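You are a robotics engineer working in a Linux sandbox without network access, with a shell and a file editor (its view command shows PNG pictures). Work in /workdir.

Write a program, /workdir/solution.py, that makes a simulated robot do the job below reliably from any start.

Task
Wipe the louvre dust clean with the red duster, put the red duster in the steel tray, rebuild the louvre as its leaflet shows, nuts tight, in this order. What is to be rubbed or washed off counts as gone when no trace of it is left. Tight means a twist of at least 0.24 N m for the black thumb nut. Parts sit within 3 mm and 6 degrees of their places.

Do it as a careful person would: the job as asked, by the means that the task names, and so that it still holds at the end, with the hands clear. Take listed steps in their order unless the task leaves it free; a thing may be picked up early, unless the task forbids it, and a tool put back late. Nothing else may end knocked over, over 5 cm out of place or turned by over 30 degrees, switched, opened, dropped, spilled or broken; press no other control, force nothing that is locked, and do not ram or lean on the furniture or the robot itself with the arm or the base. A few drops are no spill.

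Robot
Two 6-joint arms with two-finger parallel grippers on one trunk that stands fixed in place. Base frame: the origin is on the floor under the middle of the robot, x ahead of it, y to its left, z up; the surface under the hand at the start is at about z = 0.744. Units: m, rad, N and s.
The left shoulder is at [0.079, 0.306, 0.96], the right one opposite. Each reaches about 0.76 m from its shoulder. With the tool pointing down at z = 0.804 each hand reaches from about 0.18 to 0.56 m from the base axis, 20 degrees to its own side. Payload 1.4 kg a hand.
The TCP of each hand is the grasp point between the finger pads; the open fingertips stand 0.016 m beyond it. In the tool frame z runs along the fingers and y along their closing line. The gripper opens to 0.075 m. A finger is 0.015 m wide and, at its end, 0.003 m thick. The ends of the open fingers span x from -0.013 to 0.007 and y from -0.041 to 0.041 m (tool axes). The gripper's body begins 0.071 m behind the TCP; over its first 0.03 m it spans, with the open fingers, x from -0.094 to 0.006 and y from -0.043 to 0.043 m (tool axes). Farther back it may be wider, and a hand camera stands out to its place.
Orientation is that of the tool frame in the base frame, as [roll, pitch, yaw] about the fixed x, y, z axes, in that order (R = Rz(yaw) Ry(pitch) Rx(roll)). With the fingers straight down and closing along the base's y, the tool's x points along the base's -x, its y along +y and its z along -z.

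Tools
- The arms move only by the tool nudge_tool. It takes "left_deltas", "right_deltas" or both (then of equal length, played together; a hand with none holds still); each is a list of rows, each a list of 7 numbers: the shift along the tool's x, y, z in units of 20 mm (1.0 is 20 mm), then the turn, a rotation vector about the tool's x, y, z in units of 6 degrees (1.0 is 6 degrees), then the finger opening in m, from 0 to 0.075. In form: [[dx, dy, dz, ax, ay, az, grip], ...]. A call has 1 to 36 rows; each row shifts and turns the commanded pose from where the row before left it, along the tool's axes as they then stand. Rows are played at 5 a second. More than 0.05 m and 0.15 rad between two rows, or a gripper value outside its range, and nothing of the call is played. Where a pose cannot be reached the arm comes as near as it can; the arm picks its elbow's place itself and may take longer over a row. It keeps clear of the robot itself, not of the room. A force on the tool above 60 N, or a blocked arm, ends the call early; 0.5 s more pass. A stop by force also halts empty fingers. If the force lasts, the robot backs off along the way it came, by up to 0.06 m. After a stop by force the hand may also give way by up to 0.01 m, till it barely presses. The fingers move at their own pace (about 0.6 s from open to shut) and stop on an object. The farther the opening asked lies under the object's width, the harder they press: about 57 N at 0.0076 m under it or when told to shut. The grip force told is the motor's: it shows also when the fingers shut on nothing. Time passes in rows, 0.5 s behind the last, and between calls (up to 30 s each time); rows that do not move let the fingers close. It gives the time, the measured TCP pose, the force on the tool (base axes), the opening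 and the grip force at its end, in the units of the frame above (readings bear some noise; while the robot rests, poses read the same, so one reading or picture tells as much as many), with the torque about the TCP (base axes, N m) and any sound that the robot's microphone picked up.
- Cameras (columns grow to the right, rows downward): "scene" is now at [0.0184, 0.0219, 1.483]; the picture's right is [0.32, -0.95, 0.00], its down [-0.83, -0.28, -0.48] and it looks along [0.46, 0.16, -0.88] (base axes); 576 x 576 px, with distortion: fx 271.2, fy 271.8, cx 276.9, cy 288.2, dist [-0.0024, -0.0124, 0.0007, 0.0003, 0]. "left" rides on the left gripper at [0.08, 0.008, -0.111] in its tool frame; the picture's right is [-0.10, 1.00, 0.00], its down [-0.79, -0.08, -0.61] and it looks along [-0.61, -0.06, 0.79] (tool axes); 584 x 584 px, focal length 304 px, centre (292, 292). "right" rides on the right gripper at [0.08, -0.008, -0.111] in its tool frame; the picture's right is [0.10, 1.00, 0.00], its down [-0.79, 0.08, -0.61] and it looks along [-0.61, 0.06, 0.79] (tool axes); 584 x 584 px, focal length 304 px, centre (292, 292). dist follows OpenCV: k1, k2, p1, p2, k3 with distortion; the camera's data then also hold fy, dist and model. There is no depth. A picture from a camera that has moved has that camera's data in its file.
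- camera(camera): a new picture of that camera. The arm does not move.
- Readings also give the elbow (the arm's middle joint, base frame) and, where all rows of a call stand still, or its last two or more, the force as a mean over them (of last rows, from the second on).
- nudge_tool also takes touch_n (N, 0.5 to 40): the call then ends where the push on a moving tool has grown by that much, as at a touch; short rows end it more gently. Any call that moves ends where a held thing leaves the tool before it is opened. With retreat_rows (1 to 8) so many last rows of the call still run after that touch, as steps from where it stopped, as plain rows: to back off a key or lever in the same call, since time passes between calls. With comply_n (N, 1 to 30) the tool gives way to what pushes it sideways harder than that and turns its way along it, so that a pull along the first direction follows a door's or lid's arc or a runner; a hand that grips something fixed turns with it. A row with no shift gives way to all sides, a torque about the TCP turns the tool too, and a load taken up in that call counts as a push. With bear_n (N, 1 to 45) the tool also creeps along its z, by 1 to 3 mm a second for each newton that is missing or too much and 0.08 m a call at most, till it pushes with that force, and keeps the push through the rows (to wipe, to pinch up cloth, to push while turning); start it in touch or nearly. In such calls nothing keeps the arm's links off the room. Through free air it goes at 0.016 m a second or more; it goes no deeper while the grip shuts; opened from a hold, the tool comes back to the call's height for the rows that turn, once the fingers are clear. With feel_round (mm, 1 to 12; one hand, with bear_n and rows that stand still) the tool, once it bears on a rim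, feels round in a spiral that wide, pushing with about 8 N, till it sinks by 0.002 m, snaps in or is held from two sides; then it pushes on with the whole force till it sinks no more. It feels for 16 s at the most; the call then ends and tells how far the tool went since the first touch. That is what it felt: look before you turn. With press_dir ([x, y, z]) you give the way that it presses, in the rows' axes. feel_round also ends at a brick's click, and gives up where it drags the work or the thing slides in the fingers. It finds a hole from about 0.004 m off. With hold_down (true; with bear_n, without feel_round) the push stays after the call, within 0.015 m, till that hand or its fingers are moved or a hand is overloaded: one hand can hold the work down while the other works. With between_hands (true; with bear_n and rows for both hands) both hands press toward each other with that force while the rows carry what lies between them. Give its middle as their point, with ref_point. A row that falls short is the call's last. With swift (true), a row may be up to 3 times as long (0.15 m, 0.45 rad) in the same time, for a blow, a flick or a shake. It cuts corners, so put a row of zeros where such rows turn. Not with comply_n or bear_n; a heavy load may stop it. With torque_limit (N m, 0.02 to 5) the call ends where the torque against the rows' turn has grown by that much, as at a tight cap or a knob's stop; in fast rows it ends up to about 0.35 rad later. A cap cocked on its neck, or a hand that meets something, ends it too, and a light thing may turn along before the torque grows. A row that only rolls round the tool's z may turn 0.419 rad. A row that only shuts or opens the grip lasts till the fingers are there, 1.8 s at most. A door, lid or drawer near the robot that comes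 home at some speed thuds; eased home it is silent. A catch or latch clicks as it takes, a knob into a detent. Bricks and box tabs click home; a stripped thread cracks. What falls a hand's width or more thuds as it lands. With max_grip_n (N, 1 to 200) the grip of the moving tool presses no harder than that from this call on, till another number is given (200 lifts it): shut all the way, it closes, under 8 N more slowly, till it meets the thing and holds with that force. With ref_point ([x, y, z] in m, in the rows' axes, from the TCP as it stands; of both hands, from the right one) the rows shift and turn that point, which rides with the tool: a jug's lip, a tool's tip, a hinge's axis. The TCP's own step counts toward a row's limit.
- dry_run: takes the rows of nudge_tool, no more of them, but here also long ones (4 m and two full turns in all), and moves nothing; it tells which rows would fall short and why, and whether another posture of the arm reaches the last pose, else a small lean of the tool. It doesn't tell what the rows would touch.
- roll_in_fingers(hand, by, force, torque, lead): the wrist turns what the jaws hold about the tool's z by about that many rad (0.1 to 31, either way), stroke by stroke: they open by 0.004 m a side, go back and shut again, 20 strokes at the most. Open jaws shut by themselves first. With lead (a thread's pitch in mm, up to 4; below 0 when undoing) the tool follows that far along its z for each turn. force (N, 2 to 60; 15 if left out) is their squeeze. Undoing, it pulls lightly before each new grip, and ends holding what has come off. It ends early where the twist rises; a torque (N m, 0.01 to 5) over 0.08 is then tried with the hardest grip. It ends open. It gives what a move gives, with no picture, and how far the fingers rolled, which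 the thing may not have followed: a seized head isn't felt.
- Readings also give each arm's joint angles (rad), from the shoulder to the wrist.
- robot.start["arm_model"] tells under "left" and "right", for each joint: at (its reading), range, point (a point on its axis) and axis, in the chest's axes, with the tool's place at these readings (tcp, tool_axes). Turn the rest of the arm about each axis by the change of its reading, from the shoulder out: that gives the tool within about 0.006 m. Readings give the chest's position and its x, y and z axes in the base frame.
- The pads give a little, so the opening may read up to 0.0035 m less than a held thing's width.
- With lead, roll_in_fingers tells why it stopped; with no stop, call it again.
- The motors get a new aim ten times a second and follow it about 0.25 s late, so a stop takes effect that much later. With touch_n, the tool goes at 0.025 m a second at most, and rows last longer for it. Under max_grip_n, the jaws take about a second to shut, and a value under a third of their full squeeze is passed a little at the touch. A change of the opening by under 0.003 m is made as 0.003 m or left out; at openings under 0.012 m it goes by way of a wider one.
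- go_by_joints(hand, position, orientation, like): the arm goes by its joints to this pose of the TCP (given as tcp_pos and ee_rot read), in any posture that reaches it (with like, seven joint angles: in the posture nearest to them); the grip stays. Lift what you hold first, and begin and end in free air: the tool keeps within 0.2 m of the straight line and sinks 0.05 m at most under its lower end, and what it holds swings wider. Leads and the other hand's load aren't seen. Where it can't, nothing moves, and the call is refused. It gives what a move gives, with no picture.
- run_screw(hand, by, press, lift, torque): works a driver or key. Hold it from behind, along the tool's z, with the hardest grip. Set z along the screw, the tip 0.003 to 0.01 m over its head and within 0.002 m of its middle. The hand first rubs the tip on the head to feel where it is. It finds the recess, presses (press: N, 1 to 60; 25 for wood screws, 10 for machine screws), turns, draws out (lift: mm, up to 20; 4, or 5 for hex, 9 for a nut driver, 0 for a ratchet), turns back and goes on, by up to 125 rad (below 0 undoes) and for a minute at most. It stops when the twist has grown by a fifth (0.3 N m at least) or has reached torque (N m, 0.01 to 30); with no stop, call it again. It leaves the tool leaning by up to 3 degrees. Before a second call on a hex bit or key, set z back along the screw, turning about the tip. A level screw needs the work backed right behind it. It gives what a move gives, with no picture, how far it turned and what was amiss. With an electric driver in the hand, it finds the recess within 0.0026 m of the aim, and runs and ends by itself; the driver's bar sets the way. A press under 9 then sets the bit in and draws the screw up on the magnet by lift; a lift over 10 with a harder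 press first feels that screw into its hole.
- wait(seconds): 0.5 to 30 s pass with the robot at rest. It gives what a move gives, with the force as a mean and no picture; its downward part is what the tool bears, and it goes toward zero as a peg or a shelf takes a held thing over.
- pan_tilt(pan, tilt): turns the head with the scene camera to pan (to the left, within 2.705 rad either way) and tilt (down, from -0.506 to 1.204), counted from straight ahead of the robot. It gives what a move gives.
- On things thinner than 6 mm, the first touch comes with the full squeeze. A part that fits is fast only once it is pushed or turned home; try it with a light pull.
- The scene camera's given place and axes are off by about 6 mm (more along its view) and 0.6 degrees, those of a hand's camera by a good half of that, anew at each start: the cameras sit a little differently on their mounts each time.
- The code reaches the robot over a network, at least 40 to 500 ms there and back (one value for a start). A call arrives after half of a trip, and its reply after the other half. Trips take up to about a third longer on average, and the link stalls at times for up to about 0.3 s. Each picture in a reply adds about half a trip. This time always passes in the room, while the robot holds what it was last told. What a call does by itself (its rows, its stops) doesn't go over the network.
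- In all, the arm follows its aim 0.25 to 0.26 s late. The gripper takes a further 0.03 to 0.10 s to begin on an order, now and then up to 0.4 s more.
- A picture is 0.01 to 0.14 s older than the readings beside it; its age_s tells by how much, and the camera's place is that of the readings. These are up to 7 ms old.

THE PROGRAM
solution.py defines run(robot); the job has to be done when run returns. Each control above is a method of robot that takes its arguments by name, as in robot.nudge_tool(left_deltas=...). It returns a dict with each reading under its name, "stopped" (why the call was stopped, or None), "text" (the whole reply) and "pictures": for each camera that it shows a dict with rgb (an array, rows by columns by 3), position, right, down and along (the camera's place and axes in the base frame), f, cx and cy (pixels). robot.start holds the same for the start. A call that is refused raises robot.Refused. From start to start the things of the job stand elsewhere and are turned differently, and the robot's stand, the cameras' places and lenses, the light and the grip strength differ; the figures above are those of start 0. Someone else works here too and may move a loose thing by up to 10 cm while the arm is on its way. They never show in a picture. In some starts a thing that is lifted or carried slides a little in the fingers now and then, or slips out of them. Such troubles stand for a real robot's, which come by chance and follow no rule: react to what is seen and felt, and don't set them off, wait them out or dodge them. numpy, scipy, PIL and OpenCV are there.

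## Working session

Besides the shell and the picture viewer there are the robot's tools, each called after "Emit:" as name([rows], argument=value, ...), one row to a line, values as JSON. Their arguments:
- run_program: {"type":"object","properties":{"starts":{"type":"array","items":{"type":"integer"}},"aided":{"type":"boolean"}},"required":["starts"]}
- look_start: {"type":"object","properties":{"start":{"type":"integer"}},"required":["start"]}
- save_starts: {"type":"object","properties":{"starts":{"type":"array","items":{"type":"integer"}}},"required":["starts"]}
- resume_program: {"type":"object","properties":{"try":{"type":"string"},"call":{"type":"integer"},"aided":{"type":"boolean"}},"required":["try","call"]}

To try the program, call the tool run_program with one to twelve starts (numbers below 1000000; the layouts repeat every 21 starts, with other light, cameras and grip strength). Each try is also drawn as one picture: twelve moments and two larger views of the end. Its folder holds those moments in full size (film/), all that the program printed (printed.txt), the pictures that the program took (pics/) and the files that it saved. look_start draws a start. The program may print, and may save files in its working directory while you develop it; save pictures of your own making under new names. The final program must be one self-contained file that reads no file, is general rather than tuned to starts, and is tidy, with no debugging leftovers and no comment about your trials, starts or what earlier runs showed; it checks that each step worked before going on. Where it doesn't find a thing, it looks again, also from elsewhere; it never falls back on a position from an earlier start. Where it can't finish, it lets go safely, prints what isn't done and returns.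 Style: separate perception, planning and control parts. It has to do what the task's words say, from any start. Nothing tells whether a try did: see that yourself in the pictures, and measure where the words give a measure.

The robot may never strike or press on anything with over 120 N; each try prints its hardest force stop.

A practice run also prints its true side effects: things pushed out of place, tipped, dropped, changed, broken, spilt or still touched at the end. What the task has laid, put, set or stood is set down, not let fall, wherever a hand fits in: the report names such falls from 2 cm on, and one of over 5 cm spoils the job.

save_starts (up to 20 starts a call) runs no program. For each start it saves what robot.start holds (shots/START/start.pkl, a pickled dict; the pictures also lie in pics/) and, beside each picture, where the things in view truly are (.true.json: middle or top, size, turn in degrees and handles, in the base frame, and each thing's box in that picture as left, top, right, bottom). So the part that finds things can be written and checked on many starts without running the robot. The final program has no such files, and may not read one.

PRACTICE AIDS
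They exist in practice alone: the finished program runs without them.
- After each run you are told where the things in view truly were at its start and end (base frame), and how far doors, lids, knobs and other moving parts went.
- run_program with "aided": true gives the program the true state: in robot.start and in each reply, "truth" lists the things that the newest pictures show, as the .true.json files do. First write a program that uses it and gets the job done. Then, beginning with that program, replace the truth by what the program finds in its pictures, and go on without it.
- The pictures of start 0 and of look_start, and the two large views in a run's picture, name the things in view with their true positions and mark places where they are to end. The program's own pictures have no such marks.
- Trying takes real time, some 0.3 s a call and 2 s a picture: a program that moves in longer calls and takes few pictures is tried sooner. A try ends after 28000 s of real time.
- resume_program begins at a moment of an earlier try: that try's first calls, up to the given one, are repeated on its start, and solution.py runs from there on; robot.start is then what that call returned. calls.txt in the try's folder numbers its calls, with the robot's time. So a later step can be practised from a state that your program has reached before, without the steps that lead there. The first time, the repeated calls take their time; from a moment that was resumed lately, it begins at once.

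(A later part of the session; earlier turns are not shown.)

```bash
cd /workdir && cat src/65* src/70*
```

```text
# ======================================================================================================
# Planning: how to hold a part
# ======================================================================================================


class Grip:
    """How one kind of part may be held: how far from its middle, how deep, with how much room, how hard."""

    PAD = np.array([-0.5, 0, 11]) * MM
    TILTS = np.arange(0, 36, 5) * DEG

    def __init__(self, part, offsets, depth, room, force, turns=2):
        self.part, self.depth, self.force = part, depth * MM, force
        self.opening = part.size[1] + room * MM
        self.turns = pose(rotation=rot_about(2, np.arange(turns) * 2 * np.pi / turns))
        self.offsets, self.tilts = grid(np.array(offsets) * MM, self.TILTS)
        self.costs = 2 * (self.tilts - 8 * DEG) ** 2 + np.abs(self.offsets - self.offsets[0]) / 0.04

    def holds(self, roll=0.0):
        """The tool's poses in the part's axes."""
        axes = tool_axes(0.0, self.tilts, roll)
        tips = np.vstack(Hand.fingers(Hand.FINGER_BLOCKS[0], self.part.size[1]))
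        position = np.outer(self.offsets, [-1, 0, 0]) - axes @ self.PAD
        position[:, 2] = -self.depth - (axes @ tips.T)[:, 2].min(1)
        return pose(position, axes)


GRIPS = {grip.part: grip for grip in (
    Grip(VANE, (28, 15, 0), 16, 15, 30), Grip(BAR, (70, 98, 42), 13, 15, 45), Grip(STRIP, (72, 44, 126), 8, 14, 50),
    Grip(NUT, (0,), 11, 12, 20, turns=24))}
HOVER = 0.06


def hand_costs(room, calibration, tools, opening, without):
    """How awkward it is to come down to each tool pose; infinite where it cannot be done."""
    flat = tools.reshape(-1, 4, 4)
    joints = calibration.rough_joints(np.stack([flat, raised(flat, HOVER)]))
    slack = calibration.kinematics.slack(joints).min(0)
    reached = (slack > 0.03) & (norm(place_of(flat)[:, :2] - place_of(calibration.root)[:2]) > 0.16)
    costs = np.where(reached, 1.5 * soft(-slack, -0.25, 0) ** 2 + 0.2 * joints[0, :, 5] ** 2, np.inf)
    if reached.any():
        gaps = np.min([room.clearance(raised(flat[reached], height), opening, without, table=False)
                       for height in (0, 0.015, HOVER)], 0)
        costs[reached] += np.where(gaps > 0.0005, 3 * soft(-gaps, -0.007, 0) ** 2, np.inf)
    return costs.reshape(tools.shape[:-2])


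class Grasp:
    """The best way for one arm to take a thing so that it can be set down at one of the goals."""

    def __init__(self, room, arm, thing, goals, rolls=(0.0,)):
        self.arm, self.thing, self.grip, self.cost = arm, thing, GRIPS[thing.part], np.inf
        grip = self.grip
        goals = (np.array(goals)[:, None] @ grip.turns).reshape(-1, 4, 4)
        there = hand_costs(room, arm.calibration, raised(goals[:, None] @ grip.holds(), 0.003), thing.part.size[1] + 0.008, [thing])
        for roll in rolls:
            holds = grip.holds(roll)
            here = hand_costs(room, arm.calibration, (thing.place @ grip.turns)[:, None] @ holds, grip.opening, [thing])
            costs = here.min(0) + there.min(0) + grip.costs + 8 * abs(roll)
            best = costs.argmin()
            if costs[best] < self.cost:
                self.cost, self.hold, self.roll = costs[best], holds[best], roll
                self.turn, self.goal = grip.turns[here[:, best].argmin()], goals[there[:, best].argmin()]

    @property
    def tool(self):
        return self.thing.place @ self.turn @ self.hold


def best_grasp(room, arms, things, goals):
    """The cheapest grasp of any of the things, with a preference for the arm that is at work."""
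    rolls = np.array([0, -9, 9, -18, 18] if things[0].part is BAR else [0]) * DEG
    return min((Grasp(room, arm, thing, goals, rolls) for arm in arms for thing in things),
               key=lambda grasp: grasp.cost + 0.8 * grasp.arm.parked)


def free_spots(room, calibrations, room_needed, without=(), most=4):
    """A few bare places on the table, well apart from each other and as handy as can be for all these arms."""
    points = np.stack(grid(np.arange(-0.08, 0.31, 0.02), span(0.54, 0.02), [TABLE]), -1)
    blocks = room.leaflet + room.low_blocks(without) + [Box.between(-0.1, 0.1, -0.15, 0.15, TABLE, 0)]
    points = points[room.distance(points[:, None], blocks, 1.0) > room_needed]
    costs = np.max([np.abs(norm((points - place_of(calibration.root))[:, :2]) - 0.38) for calibration in calibrations], 0)
    spots = []
    for point in points[np.argsort(costs + 0.3 * norm(points))]:
        if len(spots) < most and all(norm(point - spot) > 0.06 for spot in spots):
            spots.append(point)
    return spots


def heading_to(calibration, point):
    outward = point - place_of(calibration.root)
    return np.arctan2(outward[1], outward[0])


def within_reach(calibration, tool):
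    """The pose, drawn toward the shoulder as far as it takes to reach it."""
    inward = -rot_about(2, heading_to(calibration, place_of(tool)))[:, 0]
    tools = shifted(tool, np.outer(np.arange(0, 0.2, 0.005), inward))
    return tools[np.argmax(calibration.kinematics.slack(calibration.rough_joints(tools)) > 0.03)]


def lookout(room, calibration, tool, shifts):
    """The first pose, of those shifted (ahead, aside, up) from a tool pose, that the open hand can take."""
    aside = np.cross(UP, np.cross(tool[:3, 1], UP))
    tools = shifted(tool, np.array(shifts) * MM @ [np.cross(aside, UP), aside, UP])
    fine = calibration.kinematics.slack(calibration.rough_joints(tools)) > 0.03
    fine &= room.clearance(tools, Hand.OPEN) > 0.012
    return tools[fine.argmax()] if fine.any() else raised(tool, HOVER)


class Turning:
    """The longest stroke in which an arm can turn a nut that sits on its stud."""

    OPENING = 0.04

    def __init__(self, room, arm, nut):
        self.arm, self.place, self.cost = arm, pose(place_of(nut.place)), np.inf
        yaws = heading_to(arm.calibration, place_of(nut.place)) + span(110, 5) * DEG
        holds = raised(GRIPS[NUT].holds(), 0.0015)
        tools = (self.place @ flat_pose(0, 0, 0, yaws))[:, None] @ holds
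        free = hand_costs(room, arm.calibration, tools, self.OPENING, [nut] + room.all_of(STRIP, fitted=True)) < 3
        for hold, tilt, column in zip(holds, Grip.TILTS, free.T):
            stroke = yaws[largest_patch(column)]
            stroke = stroke[np.abs(stroke - np.median(stroke)) < 85 * DEG] if len(stroke) else stroke
            cost = 3 / np.ptp(stroke) + 3 * tilt ** 2 if len(stroke) > 6 else np.inf
            if cost < self.cost:
                self.cost, self.hold, self.first, self.last = cost, hold, stroke[-1], stroke[0]

    def tools(self, yaws):
        return self.place @ flat_pose(0, 0, 0, yaws) @ self.hold


def on_fingertips(points, axes):
    return pose(points - axes @ [0, 0, Hand.TIP], axes)


class Pinch:
    """The best way for an arm to pinch up the duster, as near its middle as it can."""

    OPENING = 0.05

    def __init__(self, room, arm, cloth):
        middle, heading = place_of(cloth.place), heading_to(arm.calibration, place_of(cloth.place))
        inner = cloth.points[cloth.hem_distances >= min(0.018, 0.7 * cloth.hem_distances.max())]
        aims = middle - np.outer(np.arange(0, 0.061, 0.015), rot_about(2, heading)[:, 0])
        spots = inner[norm(inner[:, None, :2] - aims[:, :2]).argmin(0)] * [1, 1, 0] + (TABLE + 0.002) * UP
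        index, yaws, tilts = grid(range(len(spots)), heading + span(45, 15) * DEG, np.arange(0, 45, 4) * DEG)
        tools = on_fingertips(spots[index], tool_axes(yaws, tilts))
        under = [tray for tray in room.all_of(TRAY) if norm(place_of(tray.place) - middle) < 0.08]
        costs = hand_costs(room, arm.calibration, tools, self.OPENING, [cloth] + under)
        costs += 2 * tilts ** 2 + (norm((spots[index] - middle)[:, :2]) / 0.03) ** 2
        self.arm, self.cloth, self.tool, self.cost = arm, cloth, tools[costs.argmin()], costs.min()


def leaning(room, arm, points):
    """The tool axes with which the shut fingertips get best to all these points, and their cost."""
    points = np.array(points)
    farthest = points[norm(points - place_of(arm.calibration.root)).argmax()]
    yaws, tilts, spins = grid(heading_to(arm.calibration, farthest) + span(20, 20) * DEG, np.arange(0, 61, 5) * DEG, span(90, 45) * DEG)
    axes = tool_axes(yaws, tilts) @ rot_about(2, spins)
    costs = hand_costs(room, arm.calibration, on_fingertips(points[:, None], axes), 0.01, room.all_of(DUSTER) + room.all_of(TRAY))
    costs = costs.max(0) + 2 * tilts ** 2 + 0.3 * spins ** 2
    return axes[costs.argmin()], costs.min()


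# ======================================================================================================
# Control: moving one arm
# ======================================================================================================


class Trouble(Exception):
    """A step did not go as it should."""


class Arm:
    """Plays joint paths as rows of nudge_tool and keeps track of the commanded pose.

    The joints stick a few millimetres short of their aim. Rocking them ever less about the aim
    brings them to rest on it.
    """

    ROW_SHIFT, ROW_TURN, ROWS = 0.045, 0.14, 36
    LAG = np.array([5, 13, 8, 7, 8, 8]) * 0.001
    ROCKING = np.array([0.6, 0, 0, 0, 1, 1])
    SETTLING = np.r_[np.linspace(0.022, 0.004, 8) * (-1) ** np.arange(8), 0]

    def __init__(self, robot, name, side):
        self.robot, self.name, self.kinematics = robot, name, Kinematics(side)
        self.calibration, self.whites, self.parked, self.lag = None, [], False, self.LAG
        self.take(robot.start)
        self.aim, self.grip = self.reading, Hand.OPEN
        self.told_mount = inv(self.reading) @ Picture(robot.start["pictures"][name]).told

    def take(self, reply):
        def value(key):
            return reply[f"{self.name}_{key}"]

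        self.reading = pose(value("tcp_pos"), Rotation.from_euler("xyz", value("ee_rot")).as_matrix())
        self.q = self.kinematics.inverse(self.reading)
        self.opening, self.squeeze = value("gripper_width"), value("gripper_force")
        self.force, self.moment = np.array(value("wrist_force")), np.array(value("moment"))
        self.stopped = reply["stopped"]

    @property
    def tool(self):
        return self.calibration.tool(self.q)

    @property
    def aimed_joints(self):
        return self.kinematics.inverse(self.aim)

    def links(self):
        joints = apply(self.calibration.base(self.calibration.values), self.kinematics.chain(self.q)[0])
        return [(joints[i], joints[i + 1]) for i in (1, 2, 3)]

    def blocks(self):
        """The links and the hand, with some room round them."""
        hand = Box(self.tool @ pose([0.005, 0, 0.03]), (0.24, 0.15, 0.26))
        return [Box.round_line(a, b, 0.05) for a, b in self.links()] + [hand]

    def silhouette(self):
        """Convex sets of points that cover the arm in a picture."""
        ball = np.array([way for way in itertools.product((-1, 0, 1), repeat=3) if any(way)])
        ball = 0.058 * ball / norm(ball)[:, None]
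        hand = Hand.blocks_in_view(self.opening) + [Hand.MOTOR.corners(), np.vstack([Hand.CAMERA.corners(), Hand.MOTOR.corners()[:4]])]
        return [np.vstack([a + ball, b + ball]) for a, b in self.links()] + [apply(self.tool, points) for points in hand]

    def rows_to(self, joints, grips, longest):
        aims, rows, last = self.kinematics.forward(joints), [], self.aim
        for aim, grip in zip(aims, grips):
            step = untwist(inv(last) @ aim)
            pieces = int(max(norm(step[3:]) / self.ROW_SHIFT, norm(step[:3]) / self.ROW_TURN) / longest) + 1
            for piece in blend(last, aim, np.arange(1, pieces + 1) / pieces):
                step = untwist(inv(last) @ piece)
                rows.append(([*step[3:] / 0.02, *step[:3] / (6 * DEG), grip], piece))
                last = piece
        return rows

    def play(self, joints, grip=None, may_stop=False, **options):
        """Runs through joint angles, one row each. Tells whether all rows ran."""
        grips = np.broadcast_to(self.grip if grip is None else grip, len(joints)).clip(0, Hand.OPEN)
        rows = self.rows_to(np.asarray(joints), grips, 3 if options.get("swift") else 1)
        self.parked = False
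        for first in range(0, len(rows), self.ROWS):
            deltas, aims = zip(*rows[first:first + self.ROWS])
            try:
                self.take(self.robot.nudge_tool(**{f"{self.name}_deltas": np.round(deltas, 6).tolist()}, **options))
            except self.robot.Refused as refusal:
                raise Trouble(f"a move was refused: {refusal}") from None
            self.aim, self.grip = self.reading if self.stopped else aims[-1], deltas[-1][6]
            if self.stopped and may_stop:
                return False
            if self.stopped:
                raise Trouble(f"the {self.name} arm stopped: {self.stopped}")
        return True

    def paced(self, path, speed=1.0):
        """A dense joint path thinned out to rows that start and end gently."""
        steps = untwist(inv(self.kinematics.forward(path[:-1])) @ self.kinematics.forward(path[1:]))
        effort = np.r_[0, np.cumsum(np.maximum(norm(steps[:, 3:]) / self.ROW_SHIFT, norm(steps[:, :3]) / self.ROW_TURN) + 1e-9)]
        count = int(1.25 * effort[-1] / speed) + 2
        shares = 0.6 * np.arange(1, count + 1) / count + 0.4 * eased(count)
        return np.stack([np.interp(shares * effort[-1], effort, column) for column in path.T], 1)

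    def led(self, tools):
        """Rows through true poses, each joint's aim leading by as much as that joint lags."""
        joints = self.calibration.joints(tools)
        leads = [np.zeros(6)]
        for step in np.diff(np.vstack([self.q, joints]), axis=0):
            leads.append(np.clip(leads[-1] + step / 0.008, -1, 1))
        return joints + self.lag * leads[1:] * np.abs(leads[1:])

    def line(self, tool, step=0.005):
        way = untwist(inv(self.tool) @ tool)
        count = int(max(norm(way[3:]) / step, norm(way[:3]) / (6 * step))) + 1
        return self.led(blend(self.tool, tool, np.arange(1, count + 1) / count))

    def glide(self, tool, grip=None, step=0.005):
        """Moves straight to a true pose through free air, and learns from where the joints come to rest."""
        way = self.calibration.joints(tool) - self.q
        self.play(self.line(tool, step), grip)
        short = (self.calibration.joints(tool) - self.q) * np.sign(way)
        self.lag = np.clip(self.lag + 0.25 * np.clip(short, -0.006, 0.006) * (np.abs(way) > 0.025), 0.5 * self.LAG, 1.8 * self.LAG)

    def press(self, tool, step=0.005):
        """Moves straight toward a pose that something may keep it from reaching."""
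        self.play(self.line(tool, step))

    def miss(self, tool):
        """From a true pose to the tool's own: turn and shift, in the room's axes."""
        return np.r_[rotvec(self.tool[:3, :3] @ tool[:3, :3].T), place_of(self.tool) - place_of(tool)]

    def settle(self, tool, tolerance=0.0007, tries=4):
        """Rocks the joints that move the tool sideways, ever less, until they rest where this pose wants them."""
        joints = self.calibration.joints(tool)
        for _ in range(tries):
            aside = untwist(inv(tool) @ self.calibration.tool(np.where(self.ROCKING, self.q, joints)))
            if norm(aside[3:]) + 0.06 * norm(aside[:3]) < tolerance:
                break
            middle = np.where(self.ROCKING, joints, self.aimed_joints)
            self.play(middle + np.outer(self.SETTLING, self.ROCKING))

    def poise(self, tool, point, tolerance, tries=4):
        """Comes down to a pose until a point that rides with the tool is plumb above where it should be."""
        for attempt in range(tries):
            self.glide(raised(tool, 0.018), step=0.008)
            self.settle(raised(tool, 0.018), tolerance, 2)
            self.glide(tool)
            if norm((apply(self.tool, [point]) - apply(tool, [point]))[0, :2]) < tolerance * (1 + attempt / 4):
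                break

    def set_fingers(self, opening, force=200):
        self.play([self.aimed_joints], opening, max_grip_n=force)
```

```bash
cd /workdir && cat src/80* src/90*
```

```text
# ======================================================================================================
# Control: looking, and moving through the room
# ======================================================================================================


SURVEY = [np.stack(grid(u + span(0.1, 0.025), v + span(0.125, 0.025), [TABLE]), -1)
          for u, v in ((0, 0.47), (0, 0.3), (0.24, 0.47), (0.26, 0.22), (0.26, 0), (0.26, -0.25), (0, -0.3), (0.03, -0.47))]


class Workplace:
    """The two arms, the cameras and what is known of the room. One arm works while the other is parked."""

    def __init__(self, robot):
        self.robot = robot
        self.arms = [Arm(robot, "left", 1), Arm(robot, "right", -1)]
        self.scene_whites = []
        self.base = inv(self.frame_in_base())
        self.room = Room(self.base)
        for arm in self.arms:
            mount = camera_mount(Picture(robot.start["pictures"][arm.name]), arm.reading, arm.opening)
            arm.calibration = Calibration(arm.kinematics, self.base, mount)
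        self.room.table, self.room.leaflet = find_furniture(self.scene_picture(robot.start))

    def clear_view(self):
        """Parks both arms, turns the head to the frame and takes stock of the furniture."""
        frame = place_of(inv(self.base))
        self.robot.pan_tilt(pan=float(np.arctan2(frame[1], frame[0] + 0.05) / 2), tilt=1.0)
        for arm in self.arms[::-1]:
            self.park(arm)
        table, self.room.leaflet = find_furniture(self.scene_picture())
        if table[3] > self.room.table[3] + 0.05:
            self.arms[0].parked = False
        self.room.table = np.r_[table[0], max(table[1], self.room.table[1]), table[2], max(table[3], self.room.table[3])]
        if not self.arms[0].parked:
            self.clear_view()

    def frame_in_base(self):
        place = find_frame(Picture(self.robot.start["pictures"]["scene"]))
        for pan in (0.0, 0.6, -0.6):
            if place is None:
                self.robot.pan_tilt(pan=pan, tilt=1.0)
                place = find_frame(Picture(self.robot.camera(camera="scene")["pictures"]["scene"]))
        if place is None:
            raise Trouble("the louvre's frame is not to be seen")
        return place

    def screens(self):
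        """Blocks that may hide the frame's edges."""
        blocks = [thing.box(0.001) for thing in self.room.things if thing.fitted]
        return blocks + [Box(raised(block.middle, 0.011), (0.009, 0.009, 0.022)) for block in STUD_BLOCKS]

    def register(self, picture, doubt, whites):
        """Sets a picture's camera pose by the frame's edges and its colours by the frame's white."""
        fit = Fit(picture, FRAME, pose(), doubt, picture.camera, self.screens())
        found = fit.matched > 40 and fit.share > 0.55
        if found:
            picture.camera = inv(fit.place) @ picture.camera
            white = white_in(picture, self.screens())
            whites += [] if white is None else [white]
        picture.balance(np.median(whites, 0) if whites else np.ones(3))
        return fit if found else None

    def scene_picture(self, reply=None):
        picture = Picture((reply or self.robot.camera(camera="scene"))["pictures"]["scene"])
        picture.camera = self.base @ picture.told
        picture.cover(self.arms[0].silhouette() + self.arms[1].silhouette() + [self.room.platform.corners()], 6)
        self.register(picture, spread(0.5, 5), self.scene_whites)
        return picture

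    def picture(self, arm):
        """A picture from a hand's camera. Each one that shows the frame also improves the arm's calibration."""
        picture = Picture(self.robot.camera(camera=arm.name)["pictures"][arm.name])
        arm.q = arm.kinematics.inverse(picture.told @ inv(arm.told_mount))
        picture.camera = arm.calibration.camera(arm.q)
        blocks = [apply(arm.tool, corners) for corners in Hand.blocks_in_view(arm.opening)]
        picture.cover(blocks, 3)
        picture.cover(self.other(arm).silhouette() + [self.room.platform.corners()], 10)
        fit = self.register(picture, 2.25 * arm.calibration.doubt(arm.q), arm.whites)
        if fit:
            arm.calibration.learn(arm.q, picture.camera, fit.information)
        return picture

    def way_to(self, arm, joints, load=None, grip=None):
        """Rows that take an arm to these joint angles round all that stands in the room."""
        opening = max(arm.opening, grip or 0)
        path, gap = route(self.room, arm.calibration, arm.aimed_joints, joints, opening, load)
        return arm.paced(path, 1.0 if load is None else 0.7)

    def travel(self, arm, tool, load=None, grip=None):
        arm.play(self.way_to(arm, arm.calibration.joints(tool), load, grip), grip)

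    def park(self, arm):
        if not arm.parked:
            self.room.idle_arm = self.other(arm).blocks()
            arm.play(self.way_to(arm, parking_place(self.room, arm.calibration)))
            arm.parked = True
        self.room.idle_arm = arm.blocks()

    def other(self, arm):
        return self.arms[arm is self.arms[0]]

    def use(self, arm):
        """Clears the way for an arm, and calibrates it before its first work."""
        self.park(self.other(arm))
        if not arm.calibration.views:
            self.calibrate(arm)

    def look(self, arm, points, **wishes):
        joints, _ = viewpoint(self.room, arm.calibration, arm.q, points, **wishes)
        if joints is None:
            raise Trouble(f"the {arm.name} hand finds no place to look from")
        arm.play(self.way_to(arm, joints, grip=Hand.OPEN), Hand.OPEN)
        return self.picture(arm)

    def calibrate(self, arm):
        outward = -place_of(arm.calibration.root)
        heading, side = np.arctan2(outward[1], outward[0]), arm.kinematics.side
        whole = [(-0.1, -0.13, 0), (-0.1, 0.13, 0), (0.15, 0.13, 0), (0.15, -0.13, 0)]
        self.look(arm, whole, nearest=0.3, gap=0.06)
        for u, v, turn, nearest in ((0.06, 0.1, 55, 0.2), (-0.04, 0.1, -15, 0.17), (0.05, -0.06, -55, 0.2), (0.1, 0, 10, 0.24)):
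            self.look(arm, (u, side * v, 0), yaw=heading + side * turn * DEG, nearest=nearest, gap=0.04)
        if len(arm.calibration.views) < 3:
            raise Trouble(f"the {arm.name} camera does not find the frame")

    def take_stock(self, picture, parts, area=None):
        """Puts what a picture shows of these kinds of things in place of what was known of them there."""
        room, fresh = self.room, []
        area = room.table if area is None else area
        for part in parts:
            view = picture if part is DUSTER else picture.without(room.all_but(part))
            known = [thing for thing in room.all_of(part) if not thing.on_frame]
            found = [new for new in things_in(view, part, area)
                     if not any(new.is_same_as(old) and new.sight < min(0.7, old.sight) for old in known)]
            for old in known:
                points = apply(old.place, part.skin())
                in_sight = view.shows(points) & (points[:, :2] > area[::2]).all(1) & (points[:, :2] < area[1::2]).all(1)
                if in_sight.mean() > 0.85 or any(new.is_same_as(old) for new in found):
                    room.things.remove(old)
            room.things += found
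            fresh += found
        return fresh

    def overview(self, parts):
        for arm in self.arms:
            self.park(arm)
        picture = self.scene_picture()
        self.take_stock(picture, parts)
        return picture

    def nearest_arm(self, point):
        return min(self.arms, key=lambda arm: norm(place_of(arm.calibration.root) - point))

    def find(self, wanted):
        """Looks until as many loose things of each kind are known as wanted: from above, then with the hands."""
        def lacking():
            return [part for part, count in wanted.items() if len(self.room.all_of(part)) < count]

        if lacking():
            picture = self.overview(lacking())
            for points in sorted(SURVEY, key=lambda points: picture.shows(points, FRAME_BLOCKS).mean()):
                if lacking():
                    arm = self.nearest_arm(points.mean(0))
                    self.use(arm)
                    self.take_stock(self.look(arm, points, nearest=0.22, gap=0.05), lacking())


# ======================================================================================================
# The job
# ======================================================================================================


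class Job:
    """The task's steps in their order. Each one checks its result, and raises Trouble to be tried again."""

    TRIES = 6
    STOCK = {DUSTER: 1, TRAY: 1, STRIP: 2, VANE: 9, BAR: 1, NUT: 4}

    def __init__(self, robot):
        self.robot, self.workplace = robot, None
        self.steps = [("finding the louvre and its parts", "look_round"), ("wiping the dust off", "wipe"),
                      ("putting the duster in the tray", "stow_duster"), ("clearing the frame's opening", "clear_opening")]
        self.steps += [(f"fitting vane {i + 1}", "fit", VANE, pose([0, v, 0])) for i, v in enumerate(SLOTS)]
        self.steps += [("fitting the tie bar", "fit", BAR, flat_pose(0, 0, 0.008, np.pi / 2))]
        self.steps += [(f"fitting the {name} trim strip", "fit", STRIP, flat_pose(u, 0, 0.006, np.pi / 2))
                       for name, u in (("far", STUDS[0, 0]), ("near", STUDS[2, 0]))]
        self.steps += [(f"fitting and tightening nut {i + 1}", "screw_on", pose([*stud, 0.019])) for i, stud in enumerate(STUDS)]

    def look_round(self):
        if self.workplace is None:
            self.workplace = Workplace(self.robot)
            self.room, self.fitter, self.wiper = self.workplace.room, Fitter(self.workplace), Wiper(self.workplace)
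        self.workplace.clear_view()
        self.workplace.find(self.STOCK)

    def wipe(self):
        for depth in (0.003, 0.006, 0.009):
            self.wiper.fetch_for(self.wiper.stroke_ends())
            self.wiper.wipe(depth)
            if not self.wiper.dust_left():
                return
        raise Trouble("some dust is still to be seen")

    def stow_duster(self):
        if not self.room.all_of(TRAY):
            raise Trouble("the tray is not to be found")
        tray = self.room.all_of(TRAY)[0]
        floor = place_of(tray.place) - (TRAY.size[2] - 0.004) * UP
        self.wiper.fetch_for([floor + 0.02 * UP])
        self.wiper.lay(floor)
        if not any(cloth.lies_in(tray) for cloth in self.room.all_of(DUSTER)):
            raise Trouble("the duster does not lie inside the tray")

    def clear_opening(self):
        """Nuts that lie inside the frame would be shut in by the vanes, so they are set aside first."""
        opening = np.stack(grid((-0.07, 0.07), (-0.13, 0.13), [TABLE]), -1)
        arm = self.workplace.nearest_arm(np.zeros(3))
        for _ in range(5):
            self.workplace.use(arm)
            self.workplace.take_stock(self.workplace.look(arm, opening, nearest=0.18), [NUT], np.array([-0.1, 0.1, -0.16, 0.16]))
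            inside = [nut for nut in self.room.all_of(NUT) if (np.abs(place_of(nut.place)[:2]) < (0.085, 0.135)).all()]
            if not inside:
                return
            spots = free_spots(self.room, [arm.calibration], 0.05) or free_spots(self.room, [arm.calibration], 0.03)
            self.fitter.take(inside, [pose(spot + NUT.size[2] * UP) for spot in spots])
            self.fitter.set_down()
        raise Trouble("a nut still lies inside the frame")

    def fetch(self, part, goal):
        self.workplace.find({part: 1})
        things = self.room.all_of(part)
        if not things:
            raise Trouble(f"no {part.name} is to be found")
        things = [thing for thing in things if thing.on_frame] or things
        if part is VANE:
            things = sorted(things, key=lambda thing: -thing.place[1, 3])[:2]
        self.fitter.take(things, [goal])

    def fit(self, part, goal):
        if not self.fitter.holding:
            self.fetch(part, goal)
        arm, thing = self.fitter.grasp.arm, self.fitter.grasp.thing
        if not self.fitter.insert():
            raise Trouble(f"the {part.name} does not go into its seat")
        self.fitter.release()
        if not self.fitter.sits_right(arm, thing, SEATS[part].rest):
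            raise Trouble(f"the {part.name} is not seen down in its seat")

    def screw_on(self, goal):
        def on_stud():
            return [nut for nut in self.room.all_of(NUT, fitted=True) if norm(place_of(nut.place) - place_of(goal)) < 0.01]

        if not on_stud():
            self.fit(NUT, goal)
        nut = on_stud()[0]
        driver = NutDriver(self.workplace, nut)
        tight = driver.run_down()
        if not (self.fitter.sits_right(driver.arm, nut) and tight):
            raise Trouble("the nut has not come down tight")

    def recover(self):
        """Backs the hands off the work, and forgets a part that a hand has lost."""
        if self.fitter.grasp and not self.fitter.holding:
            self.fitter.grasp.arm.set_fingers(self.fitter.grasp.arm.opening + 0.012)
            self.room.things.remove(self.room.held)
            self.fitter.grasp = self.room.held = None
        for arm in self.workplace.arms:
            if arm.tool[2, 3] < 0.06:
                arm.press(within_reach(arm.calibration, raised(arm.tool, 0.07 - arm.tool[2, 3])), step=0.008)

    def do(self, action, *arguments):
        """Tries a step a few times. Gives what was wrong in the end, or None."""
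        problem = None
        for attempt in range(self.TRIES):
            try:
                if attempt and self.workplace:
                    self.recover()
                return getattr(self, action)(*arguments)
            except Trouble as trouble:
                problem = str(trouble)
        return problem

    def finish(self):
        for arm in self.workplace.arms:
            self.workplace.park(arm)

    def run(self):
        problem = None
        while self.steps and not problem:
            problem = self.do(*self.steps[0][1:])
            if not problem:
                self.steps.pop(0)
        if self.workplace:
            self.do("finish")
        if problem:
            print(f"Not done, as {problem}: " + ", ".join(step[0] for step in self.steps) + ".")


def run(robot):
    Job(robot).run()
```

```bash
cd /workdir && cat src/85*
```

```text
# ======================================================================================================
# Control: taking parts up and fitting them
# ======================================================================================================


class Seat:
    """How a kind of part goes into its place. Heights count in mm above where it ends."""

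    def __init__(self, part, tones, clear, entry, rest=0, leads_with=0, pitch=0):
        self.part, self.tones, self.pitch = part, tones, pitch * DEG
        self.clear, self.entry, self.rest = clear * MM, entry * MM, rest * MM
        self.key = pose([leads_with * MM, 0, -part.size[2]])


SEATS = {seat.part: seat for seat in (
    Seat(VANE, ["light", "yellow"], clear=26, entry=22), Seat(BAR, ["dark", "blue"], clear=8, entry=8),
    Seat(STRIP, ["blue", "dark"], clear=20, entry=20, leads_with=-148.5, pitch=-1.5), Seat(NUT, ["dark"], clear=14, entry=13.5, rest=5.5))}


class Fitter:
    """Takes rigid parts up, sets them down and works them into their seats."""

    BEFORE_GRASP = [(-25, 0, 60), (-25, 0, 80), (-10, 0, 60), (0, 0, 60), (0, 0, 80), (0, 0, 100)]
    AFTER_RELEASE = [(ahead, aside, up) for up in (70, 100) for ahead in (-15, 10) for aside in (-50, 50)]

    def __init__(self, workplace):
        self.workplace, self.room = workplace, workplace.room
        self.grasp = self.in_hand = None

    @property
    def holding(self):
        return self.grasp is not None and abs(self.grasp.arm.opening / self.grasp.thing.part.size[1] - 0.9) < 0.45

    def look_closely(self, grasp):
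        """The thing to be grasped as the hand's camera sees it from just above."""
        arm, thing = grasp.arm, grasp.thing
        self.workplace.use(arm)
        self.workplace.travel(arm, lookout(self.room, arm.calibration, grasp.tool, self.BEFORE_GRASP), grip=Hand.OPEN)
        picture = self.workplace.picture(arm)
        self.room.things.remove(thing)
        if thing.on_frame:
            fit = Fit(picture, thing.part, thing.place, spread((0.3, 0.5, 1), (3, 3, 1)), tones=SEATS[thing.part].tones)
            found = [thing] if fit.share > 0.45 else []
            thing.place = fit.place
            self.room.things += found
        else:
            found = self.workplace.take_stock(picture, [thing.part], self.room.area_round(place_of(thing.place), 0.13))
        if not found:
            raise Trouble(f"the {thing.part.name} is not where it was seen")
        return min(found, key=lambda other: norm(place_of(inv(thing.place) @ other.place) / thing.part.size))

    def take(self, things, goals):
        """Picks up the handiest of these things in such a way that it can go to one of the goals."""
        looked_at = None
        for _ in range(4):
            grasp = best_grasp(self.room, self.workplace.arms, things, goals)
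            if np.isinf(grasp.cost):
                raise Trouble(f"no hand can get at the {things[0].part.name}")
            if looked_at and looked_at.arm is grasp.arm and norm(untwist(inv(looked_at.tool) @ grasp.tool) * np.repeat([0.03, 1], 3)) < 0.025:
                return self.pick(grasp)
            things, looked_at = [self.look_closely(grasp)], grasp
        raise Trouble(f"the {things[0].part.name} is seen in a new place each time")

    def pick(self, grasp):
        arm, thing, tool = grasp.arm, grasp.thing, grasp.tool
        above = raised(tool, grasp.grip.depth + 0.01)
        arm.glide(raised(tool, HOVER - 0.01), grasp.grip.opening, step=0.01)
        arm.glide(above, step=0.008)
        arm.settle(above, 0.0015)
        for _ in range(2):
            arm.press(tool)
            if abs(arm.miss(tool)[5]) < 0.002:
                break
        arm.set_fingers(0, grasp.grip.force)
        self.grasp, self.room.held, self.in_hand = grasp, thing, between_pads(inv(arm.tool) @ thing.place @ grasp.turn)
        if self.holding:
            arm.glide(raised(tool, HOVER), step=0.008)
        if not self.holding:
            raise Trouble(f"the fingers did not get the {thing.part.name}")

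    def carry(self, height):
        """Brings the part over its goal and sees how it sits in the fingers."""
        arm, part, tool = self.grasp.arm, self.grasp.thing.part, self.grasp.goal @ inv(self.in_hand)
        self.workplace.travel(arm, raised(tool, max(height + 0.02, 0.045)), apply(self.in_hand, part.skin()))
        arm.glide(raised(tool, height), step=0.008)
        fit = Fit(self.workplace.picture(arm), part, arm.tool @ self.in_hand, spread((0.3, 0.7, 0.1), (2.5, 0.4, 0.7)), tones=SEATS[part].tones)
        if fit.share > 0.5:
            self.in_hand = inv(arm.tool) @ fit.place

    def set_down(self):
        """Lowers the part onto a flat place."""
        self.carry(0.025)
        self.grasp.arm.press(raised(self.grasp.goal @ inv(self.in_hand), -0.002))
        self.release()

    def insert(self):
        """Works the part into its seat. Tells whether it has sunk as far as it should."""
        arm, seat = self.grasp.arm, SEATS[self.grasp.thing.part]
        self.carry(seat.clear + 0.012)
        key, hold = self.grasp.goal @ seat.key, inv(self.in_hand @ seat.key)
        entering = key @ pose(rotation=rot_about(1, seat.pitch)) @ hold
        arm.poise(raised(entering, seat.clear + 0.004), place_of(inv(hold)), 0.0007)
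        if not self.work_down(entering, seat.entry - 0.009, 0.0035):
            return False
        if seat.part is STRIP:
            return self.swing_onto_far_stud(key, hold)
        return self.work_down(key @ hold, seat.rest - 0.003, 0.0055)

    def work_down(self, tool, height, allowance):
        """Presses down to a height above a pose; where the part stays higher, it feels round in ever wider spirals."""
        arm = self.grasp.arm
        angles, shares = np.arange(20) * np.pi / 4, np.r_[np.linspace(0.5, 1, 16), 0.8, 0.6, 0.3, 0]
        for radius in (0, 0.0035, 0.005, 0.0065):
            if radius:
                bearing = np.full(20, max(height, arm.miss(tool)[5] - 0.005))
                arm.play(arm.led(shifted(tool, np.c_[radius * shares * np.cos(angles), radius * shares * np.sin(angles), bearing])))
            arm.press(raised(tool, height))
            if arm.miss(tool)[5] < height + allowance:
                return True
        return False

    def swing_onto_far_stud(self, key, hold):
        """With the strip on its near stud, swings it about that stud until it is seen to lie flat."""
        arm = self.grasp.arm
        arm.press(raised(key @ hold, -0.002))
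        for swing in (1.0, 1.7, 2.5, 3.2):
            yaws = swing * DEG * np.sin(np.arange(1, 17) * np.pi / 8)
            arm.play(arm.led(key @ flat_pose(0, 0, -0.001, yaws) @ hold))
            fit = Fit(self.workplace.picture(arm), STRIP, self.grasp.goal, spread((0.5, 2.5, 1), 0.7), key, tones=SEATS[STRIP].tones)
            if fit.share > 0.45 and fit.place[2, 3] - self.grasp.goal[2, 3] < 0.0065:
                return True
        return False

    def release(self):
        arm, thing = self.grasp.arm, self.grasp.thing
        arm.play([arm.q, arm.q], [arm.grip, thing.part.size[1] + 0.009])
        thing.place, self.grasp, self.room.held = self.grasp.goal, None, None
        arm.glide(raised(arm.tool, 0.04), step=0.008)

    def sits_right(self, arm, thing, rest=0.0):
        """Looks at a part from the side, and takes it for fitted if it is down in its seat."""
        self.workplace.travel(arm, lookout(self.room, arm.calibration, raised(arm.tool, -0.04), self.AFTER_RELEASE), grip=Hand.OPEN)
        screens = [other.box() for other in self.room.things if other.fitted and other is not thing]
        seen = seated_place(self.workplace.picture(arm), thing.part, raised(thing.place, rest), SEATS[thing.part].tones, screens)
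        if seen is None:
            self.room.things.remove(thing)
            return False
        ends = np.outer([-0.5, 0.5], [thing.part.size[0], 0, 0])
        thing.fitted = bool((apply(seen, ends)[:, 2] - thing.place[2, 3]).max() < rest + 0.004)
        if not thing.fitted:
            thing.place = seen
        return thing.fitted


def between_pads(place):
    """A part's pose in tool axes once the pads have squared it up."""
    across = np.array([0, np.sign(place[1, 1]), 0])
    along = place[:3, 0] * [1, 0, 1] / norm(place[::2, 0][:2])
    return pose(place_of(place) * [1, 0, 1], np.c_[along, across, np.cross(along, across)])


class NutDriver:
    """Turns a nut down its stud stroke by stroke. The light grip slips before it could harm the thread."""

    RUNNING_GRIP, TIGHTENING_GRIP = 20, 40
    SEATED, TIGHT = 0.17, 0.45
    ROW_TURN = 0.25

    def __init__(self, workplace, nut):
        self.turning = min((Turning(workplace.room, arm, nut) for arm in workplace.arms),
                           key=lambda turning: turning.cost + 0.4 * turning.arm.parked)
        if np.isinf(self.turning.cost):
            raise Trouble("no hand can turn the nut")
        self.arm, self.yaw = self.turning.arm, (self.turning.first + self.turning.last) / 2
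        workplace.use(self.arm)
        workplace.travel(self.arm, raised(self.turning.tools(self.yaw), HOVER), grip=Hand.OPEN)
        workplace.picture(self.arm)
        self.arm.glide(raised(self.turning.tools(self.yaw), 0.025), Turning.OPENING, step=0.008)
        self.arm.settle(raised(self.turning.tools(self.yaw), 0.025), 0.002)
        self.arm.press(self.turning.tools(self.yaw))

    def sweep(self, start, end):
        return np.linspace(start, end, int(abs(end - start) / self.ROW_TURN) + 2)[1:]

    def stroke(self, start, end, force):
        """Opens, goes round to the start, shuts and turns to the end. Gives the twist that is left on the nut."""
        back, forth = np.r_[self.yaw, self.sweep(self.yaw, start)], np.r_[start, self.sweep(start, end)]
        joints = self.arm.led(self.turning.tools(np.r_[back, forth]))
        joints[0] = self.arm.aimed_joints
        self.arm.play(joints, np.r_[np.full(len(back), Turning.OPENING), np.zeros(len(forth))], swift=True, max_grip_n=force)
        self.yaw = end
        return self.arm.moment[2]

    def tighten(self):
        """Turns on in small steps with a firm grip. Tells whether the nut stood the twist that makes it tight."""
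        start = min(self.turning.first, (self.turning.first + self.turning.last) / 2 + 0.3)
        self.stroke(start, start, self.TIGHTENING_GRIP)
        for _ in range(8):
            yaws = np.linspace(self.yaw, self.yaw - 0.09, 4)[1:]
            self.arm.play(self.arm.led(self.turning.tools(yaws)))
            self.yaw = yaws[-1]
            if self.arm.moment[2] > self.TIGHT:
                return True
        return False

    def run_down(self):
        first, last = self.turning.first, self.turning.last
        strokes = range(int(9 * 2 * np.pi / (first - last)))
        tight = any(self.stroke(first, last, self.RUNNING_GRIP) > self.SEATED and self.tighten() for _ in strokes)
        self.arm.play([self.arm.q, self.arm.q], [self.arm.grip, Turning.OPENING])
        self.arm.glide(raised(self.arm.tool, 0.04), step=0.008)
        return tight


# ======================================================================================================
# Control: working with the duster
# ======================================================================================================


class Wiper:
    """Pinches the duster up, wipes with it and lays it down."""

    ALOFT = 0.14
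    LANES = np.array([(128, -132), (128, 132), (138, 132), (138, -132), (146, -132), (146, 132), (133, 132), (133, -132)]) * MM

    def __init__(self, workplace):
        self.workplace, self.room, self.arm = workplace, workplace.room, None

    def aloft(self, tool):
        return within_reach(self.arm.calibration, raised(tool, self.ALOFT - tool[2, 3]))

    def load(self):
        hanging = place_of(self.arm.tool) + np.array([(0.04, 0, -0.1), (-0.04, 0, -0.1), (0, 0.04, -0.1), (0, -0.04, -0.1)])
        return apply(inv(self.arm.tool), hanging)

    def has_duster(self):
        """Whether the duster hangs from the fingers; if not, where it lies is no longer known."""
        if self.arm is not None and self.arm.opening < 0.002:
            picture = self.workplace.picture(self.arm)
            red = picture.share_of("red", apply(self.arm.tool, np.stack(grid((0.012, 0.018), span(0.006, 0.003), [0.016]), -1)))
            if not red or red < 0.3:
                self.room.things.remove(self.room.held)
                self.arm = self.room.held = None
        return self.arm is not None

    def pinches(self):
        self.workplace.find({DUSTER: 1})
        if not self.room.all_of(DUSTER):
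            raise Trouble("the duster is not to be found")
        return {arm: Pinch(self.room, arm, self.room.all_of(DUSTER)[0]) for arm in self.workplace.arms}

    def take(self, pinch):
        arm, cloth = pinch.arm, pinch.cloth
        if np.isinf(pinch.cost):
            self.room.things.remove(cloth)
            raise Trouble("no hand can get at the duster")
        self.workplace.use(arm)
        self.workplace.travel(arm, within_reach(arm.calibration, raised(pinch.tool, 0.09)), grip=Hand.OPEN)
        red = self.workplace.picture(arm).share_of("red", cloth.points[norm(cloth.points - place_of(pinch.tool)) < 0.06])
        if red is not None and red < 0.65:
            self.room.things.remove(cloth)
            raise Trouble("the duster is not where it was seen")
        arm.glide(raised(pinch.tool, 0.05), Pinch.OPENING, step=0.01)
        arm.press(pinch.tool)
        arm.set_fingers(0)
        self.arm, self.room.held = arm, cloth
        arm.glide(raised(pinch.tool, HOVER), step=0.012)
        arm.glide(self.aloft(pinch.tool), step=0.02)
        if not self.has_duster():
            raise Trouble("the fingers did not get the duster")

    def fetch_for(self, points):
        """Gets the duster into a hand that reaches these points, by way of the other hand if need be."""
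        costs = {arm: leaning(self.room, arm, points)[1] for arm in self.workplace.arms}
        if np.isinf(min(costs.values())):
            raise Trouble("no hand reaches there with the duster")
        for _ in range(3):
            if not self.has_duster():
                pinches = self.pinches()
                self.take(pinches[min(pinches, key=lambda arm: pinches[arm].cost + min(costs[arm], 12))])
            if np.isfinite(costs[self.arm]):
                return
            self.lay(self.meeting_place())
        raise Trouble("the duster cannot be handed over")

    def meeting_place(self):
        """Where this hand can lay the duster down and the other can pinch it up."""
        other = self.workplace.other(self.arm)
        spots = free_spots(self.room, [arm.calibration for arm in self.workplace.arms], 0.05, most=8)
        loose = [thing.box() for thing in self.room.things if thing.part is not DUSTER]
        spots += [spot for spot in np.array([(0, v, TABLE) for v in (-0.06, -0.03, 0, 0.03)]) if self.room.distance(spot[None, None], loose)[0] > 0.045]
        costs = [leaning(self.room, self.arm, [spot + 0.02 * UP])[1] + Pinch(self.room, other, Cloth(spot[None], np.ones(1))).cost for spot in spots]
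        if not np.isfinite(costs).any():
            raise Trouble("there is no place to hand the duster over")
        return spots[np.argmin(costs)]

    def lay(self, spot):
        """Lowers the duster onto a spot, lets go and looks where it lies."""
        arm, tips = self.arm, spot + 0.02 * UP
        tool = on_fingertips(tips, leaning(self.room, arm, [tips])[0])
        self.workplace.travel(arm, self.aloft(tool), self.load())
        arm.glide(raised(tool, HOVER), step=0.015)
        arm.press(tool, step=0.01)
        arm.set_fingers(0.035)
        self.room.things.remove(self.room.held)
        arm.glide(raised(tool, HOVER), Hand.OPEN, step=0.01)
        arm.glide(self.aloft(tool), step=0.02)
        self.arm = self.room.held = None
        self.workplace.overview([DUSTER])

    def stroke_ends(self):
        return np.c_[self.LANES, np.full(len(self.LANES), 0.008)]

    def wipe(self, depth):
        """Lands the duster on the far rail so that it trails inward, and strokes to and fro along the band."""
        arm = self.arm
        axes = leaning(self.room, arm, self.stroke_ends())[0]
        self.workplace.travel(arm, self.aloft(on_fingertips(np.array([0.06, -0.06, 0]), axes)), self.load())
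        arm.press(on_fingertips(np.r_[self.LANES[0], 0.012], axes), step=0.015)
        path = np.vstack([np.linspace(a, b, int(norm(b - a) / 0.02) + 2)[1:] for a, b in zip(self.LANES, self.LANES[1:])])
        arm.play(arm.led(on_fingertips(np.c_[path, np.full(len(path), -depth)], axes)))
        arm.glide(self.aloft(arm.tool), step=0.02)

    def dust_left(self):
        """Looks at the band from several places, past the duster. Tells whether any dust shows."""
        clean, dusty = np.zeros(len(BAND)), np.zeros(len(BAND))
        for v in (-0.07, 0.07, -0.13, 0.13, 0.0):
            if ((clean > 0) & (clean >= dusty)).mean() > 0.997:
                break
            joints, _ = viewpoint(self.room, self.arm.calibration, self.arm.q, [(0.15, v, 0)], nearest=0.2, gap=0.01, load=self.load())
            if joints is not None:
                self.arm.play(self.workplace.way_to(self.arm, joints, self.load()))
                seen, dust = dust_in(self.workplace.picture(self.arm))
                clean, dusty = clean + (seen & ~dust), dusty + dust
        return (dusty > clean).sum() > 5
```

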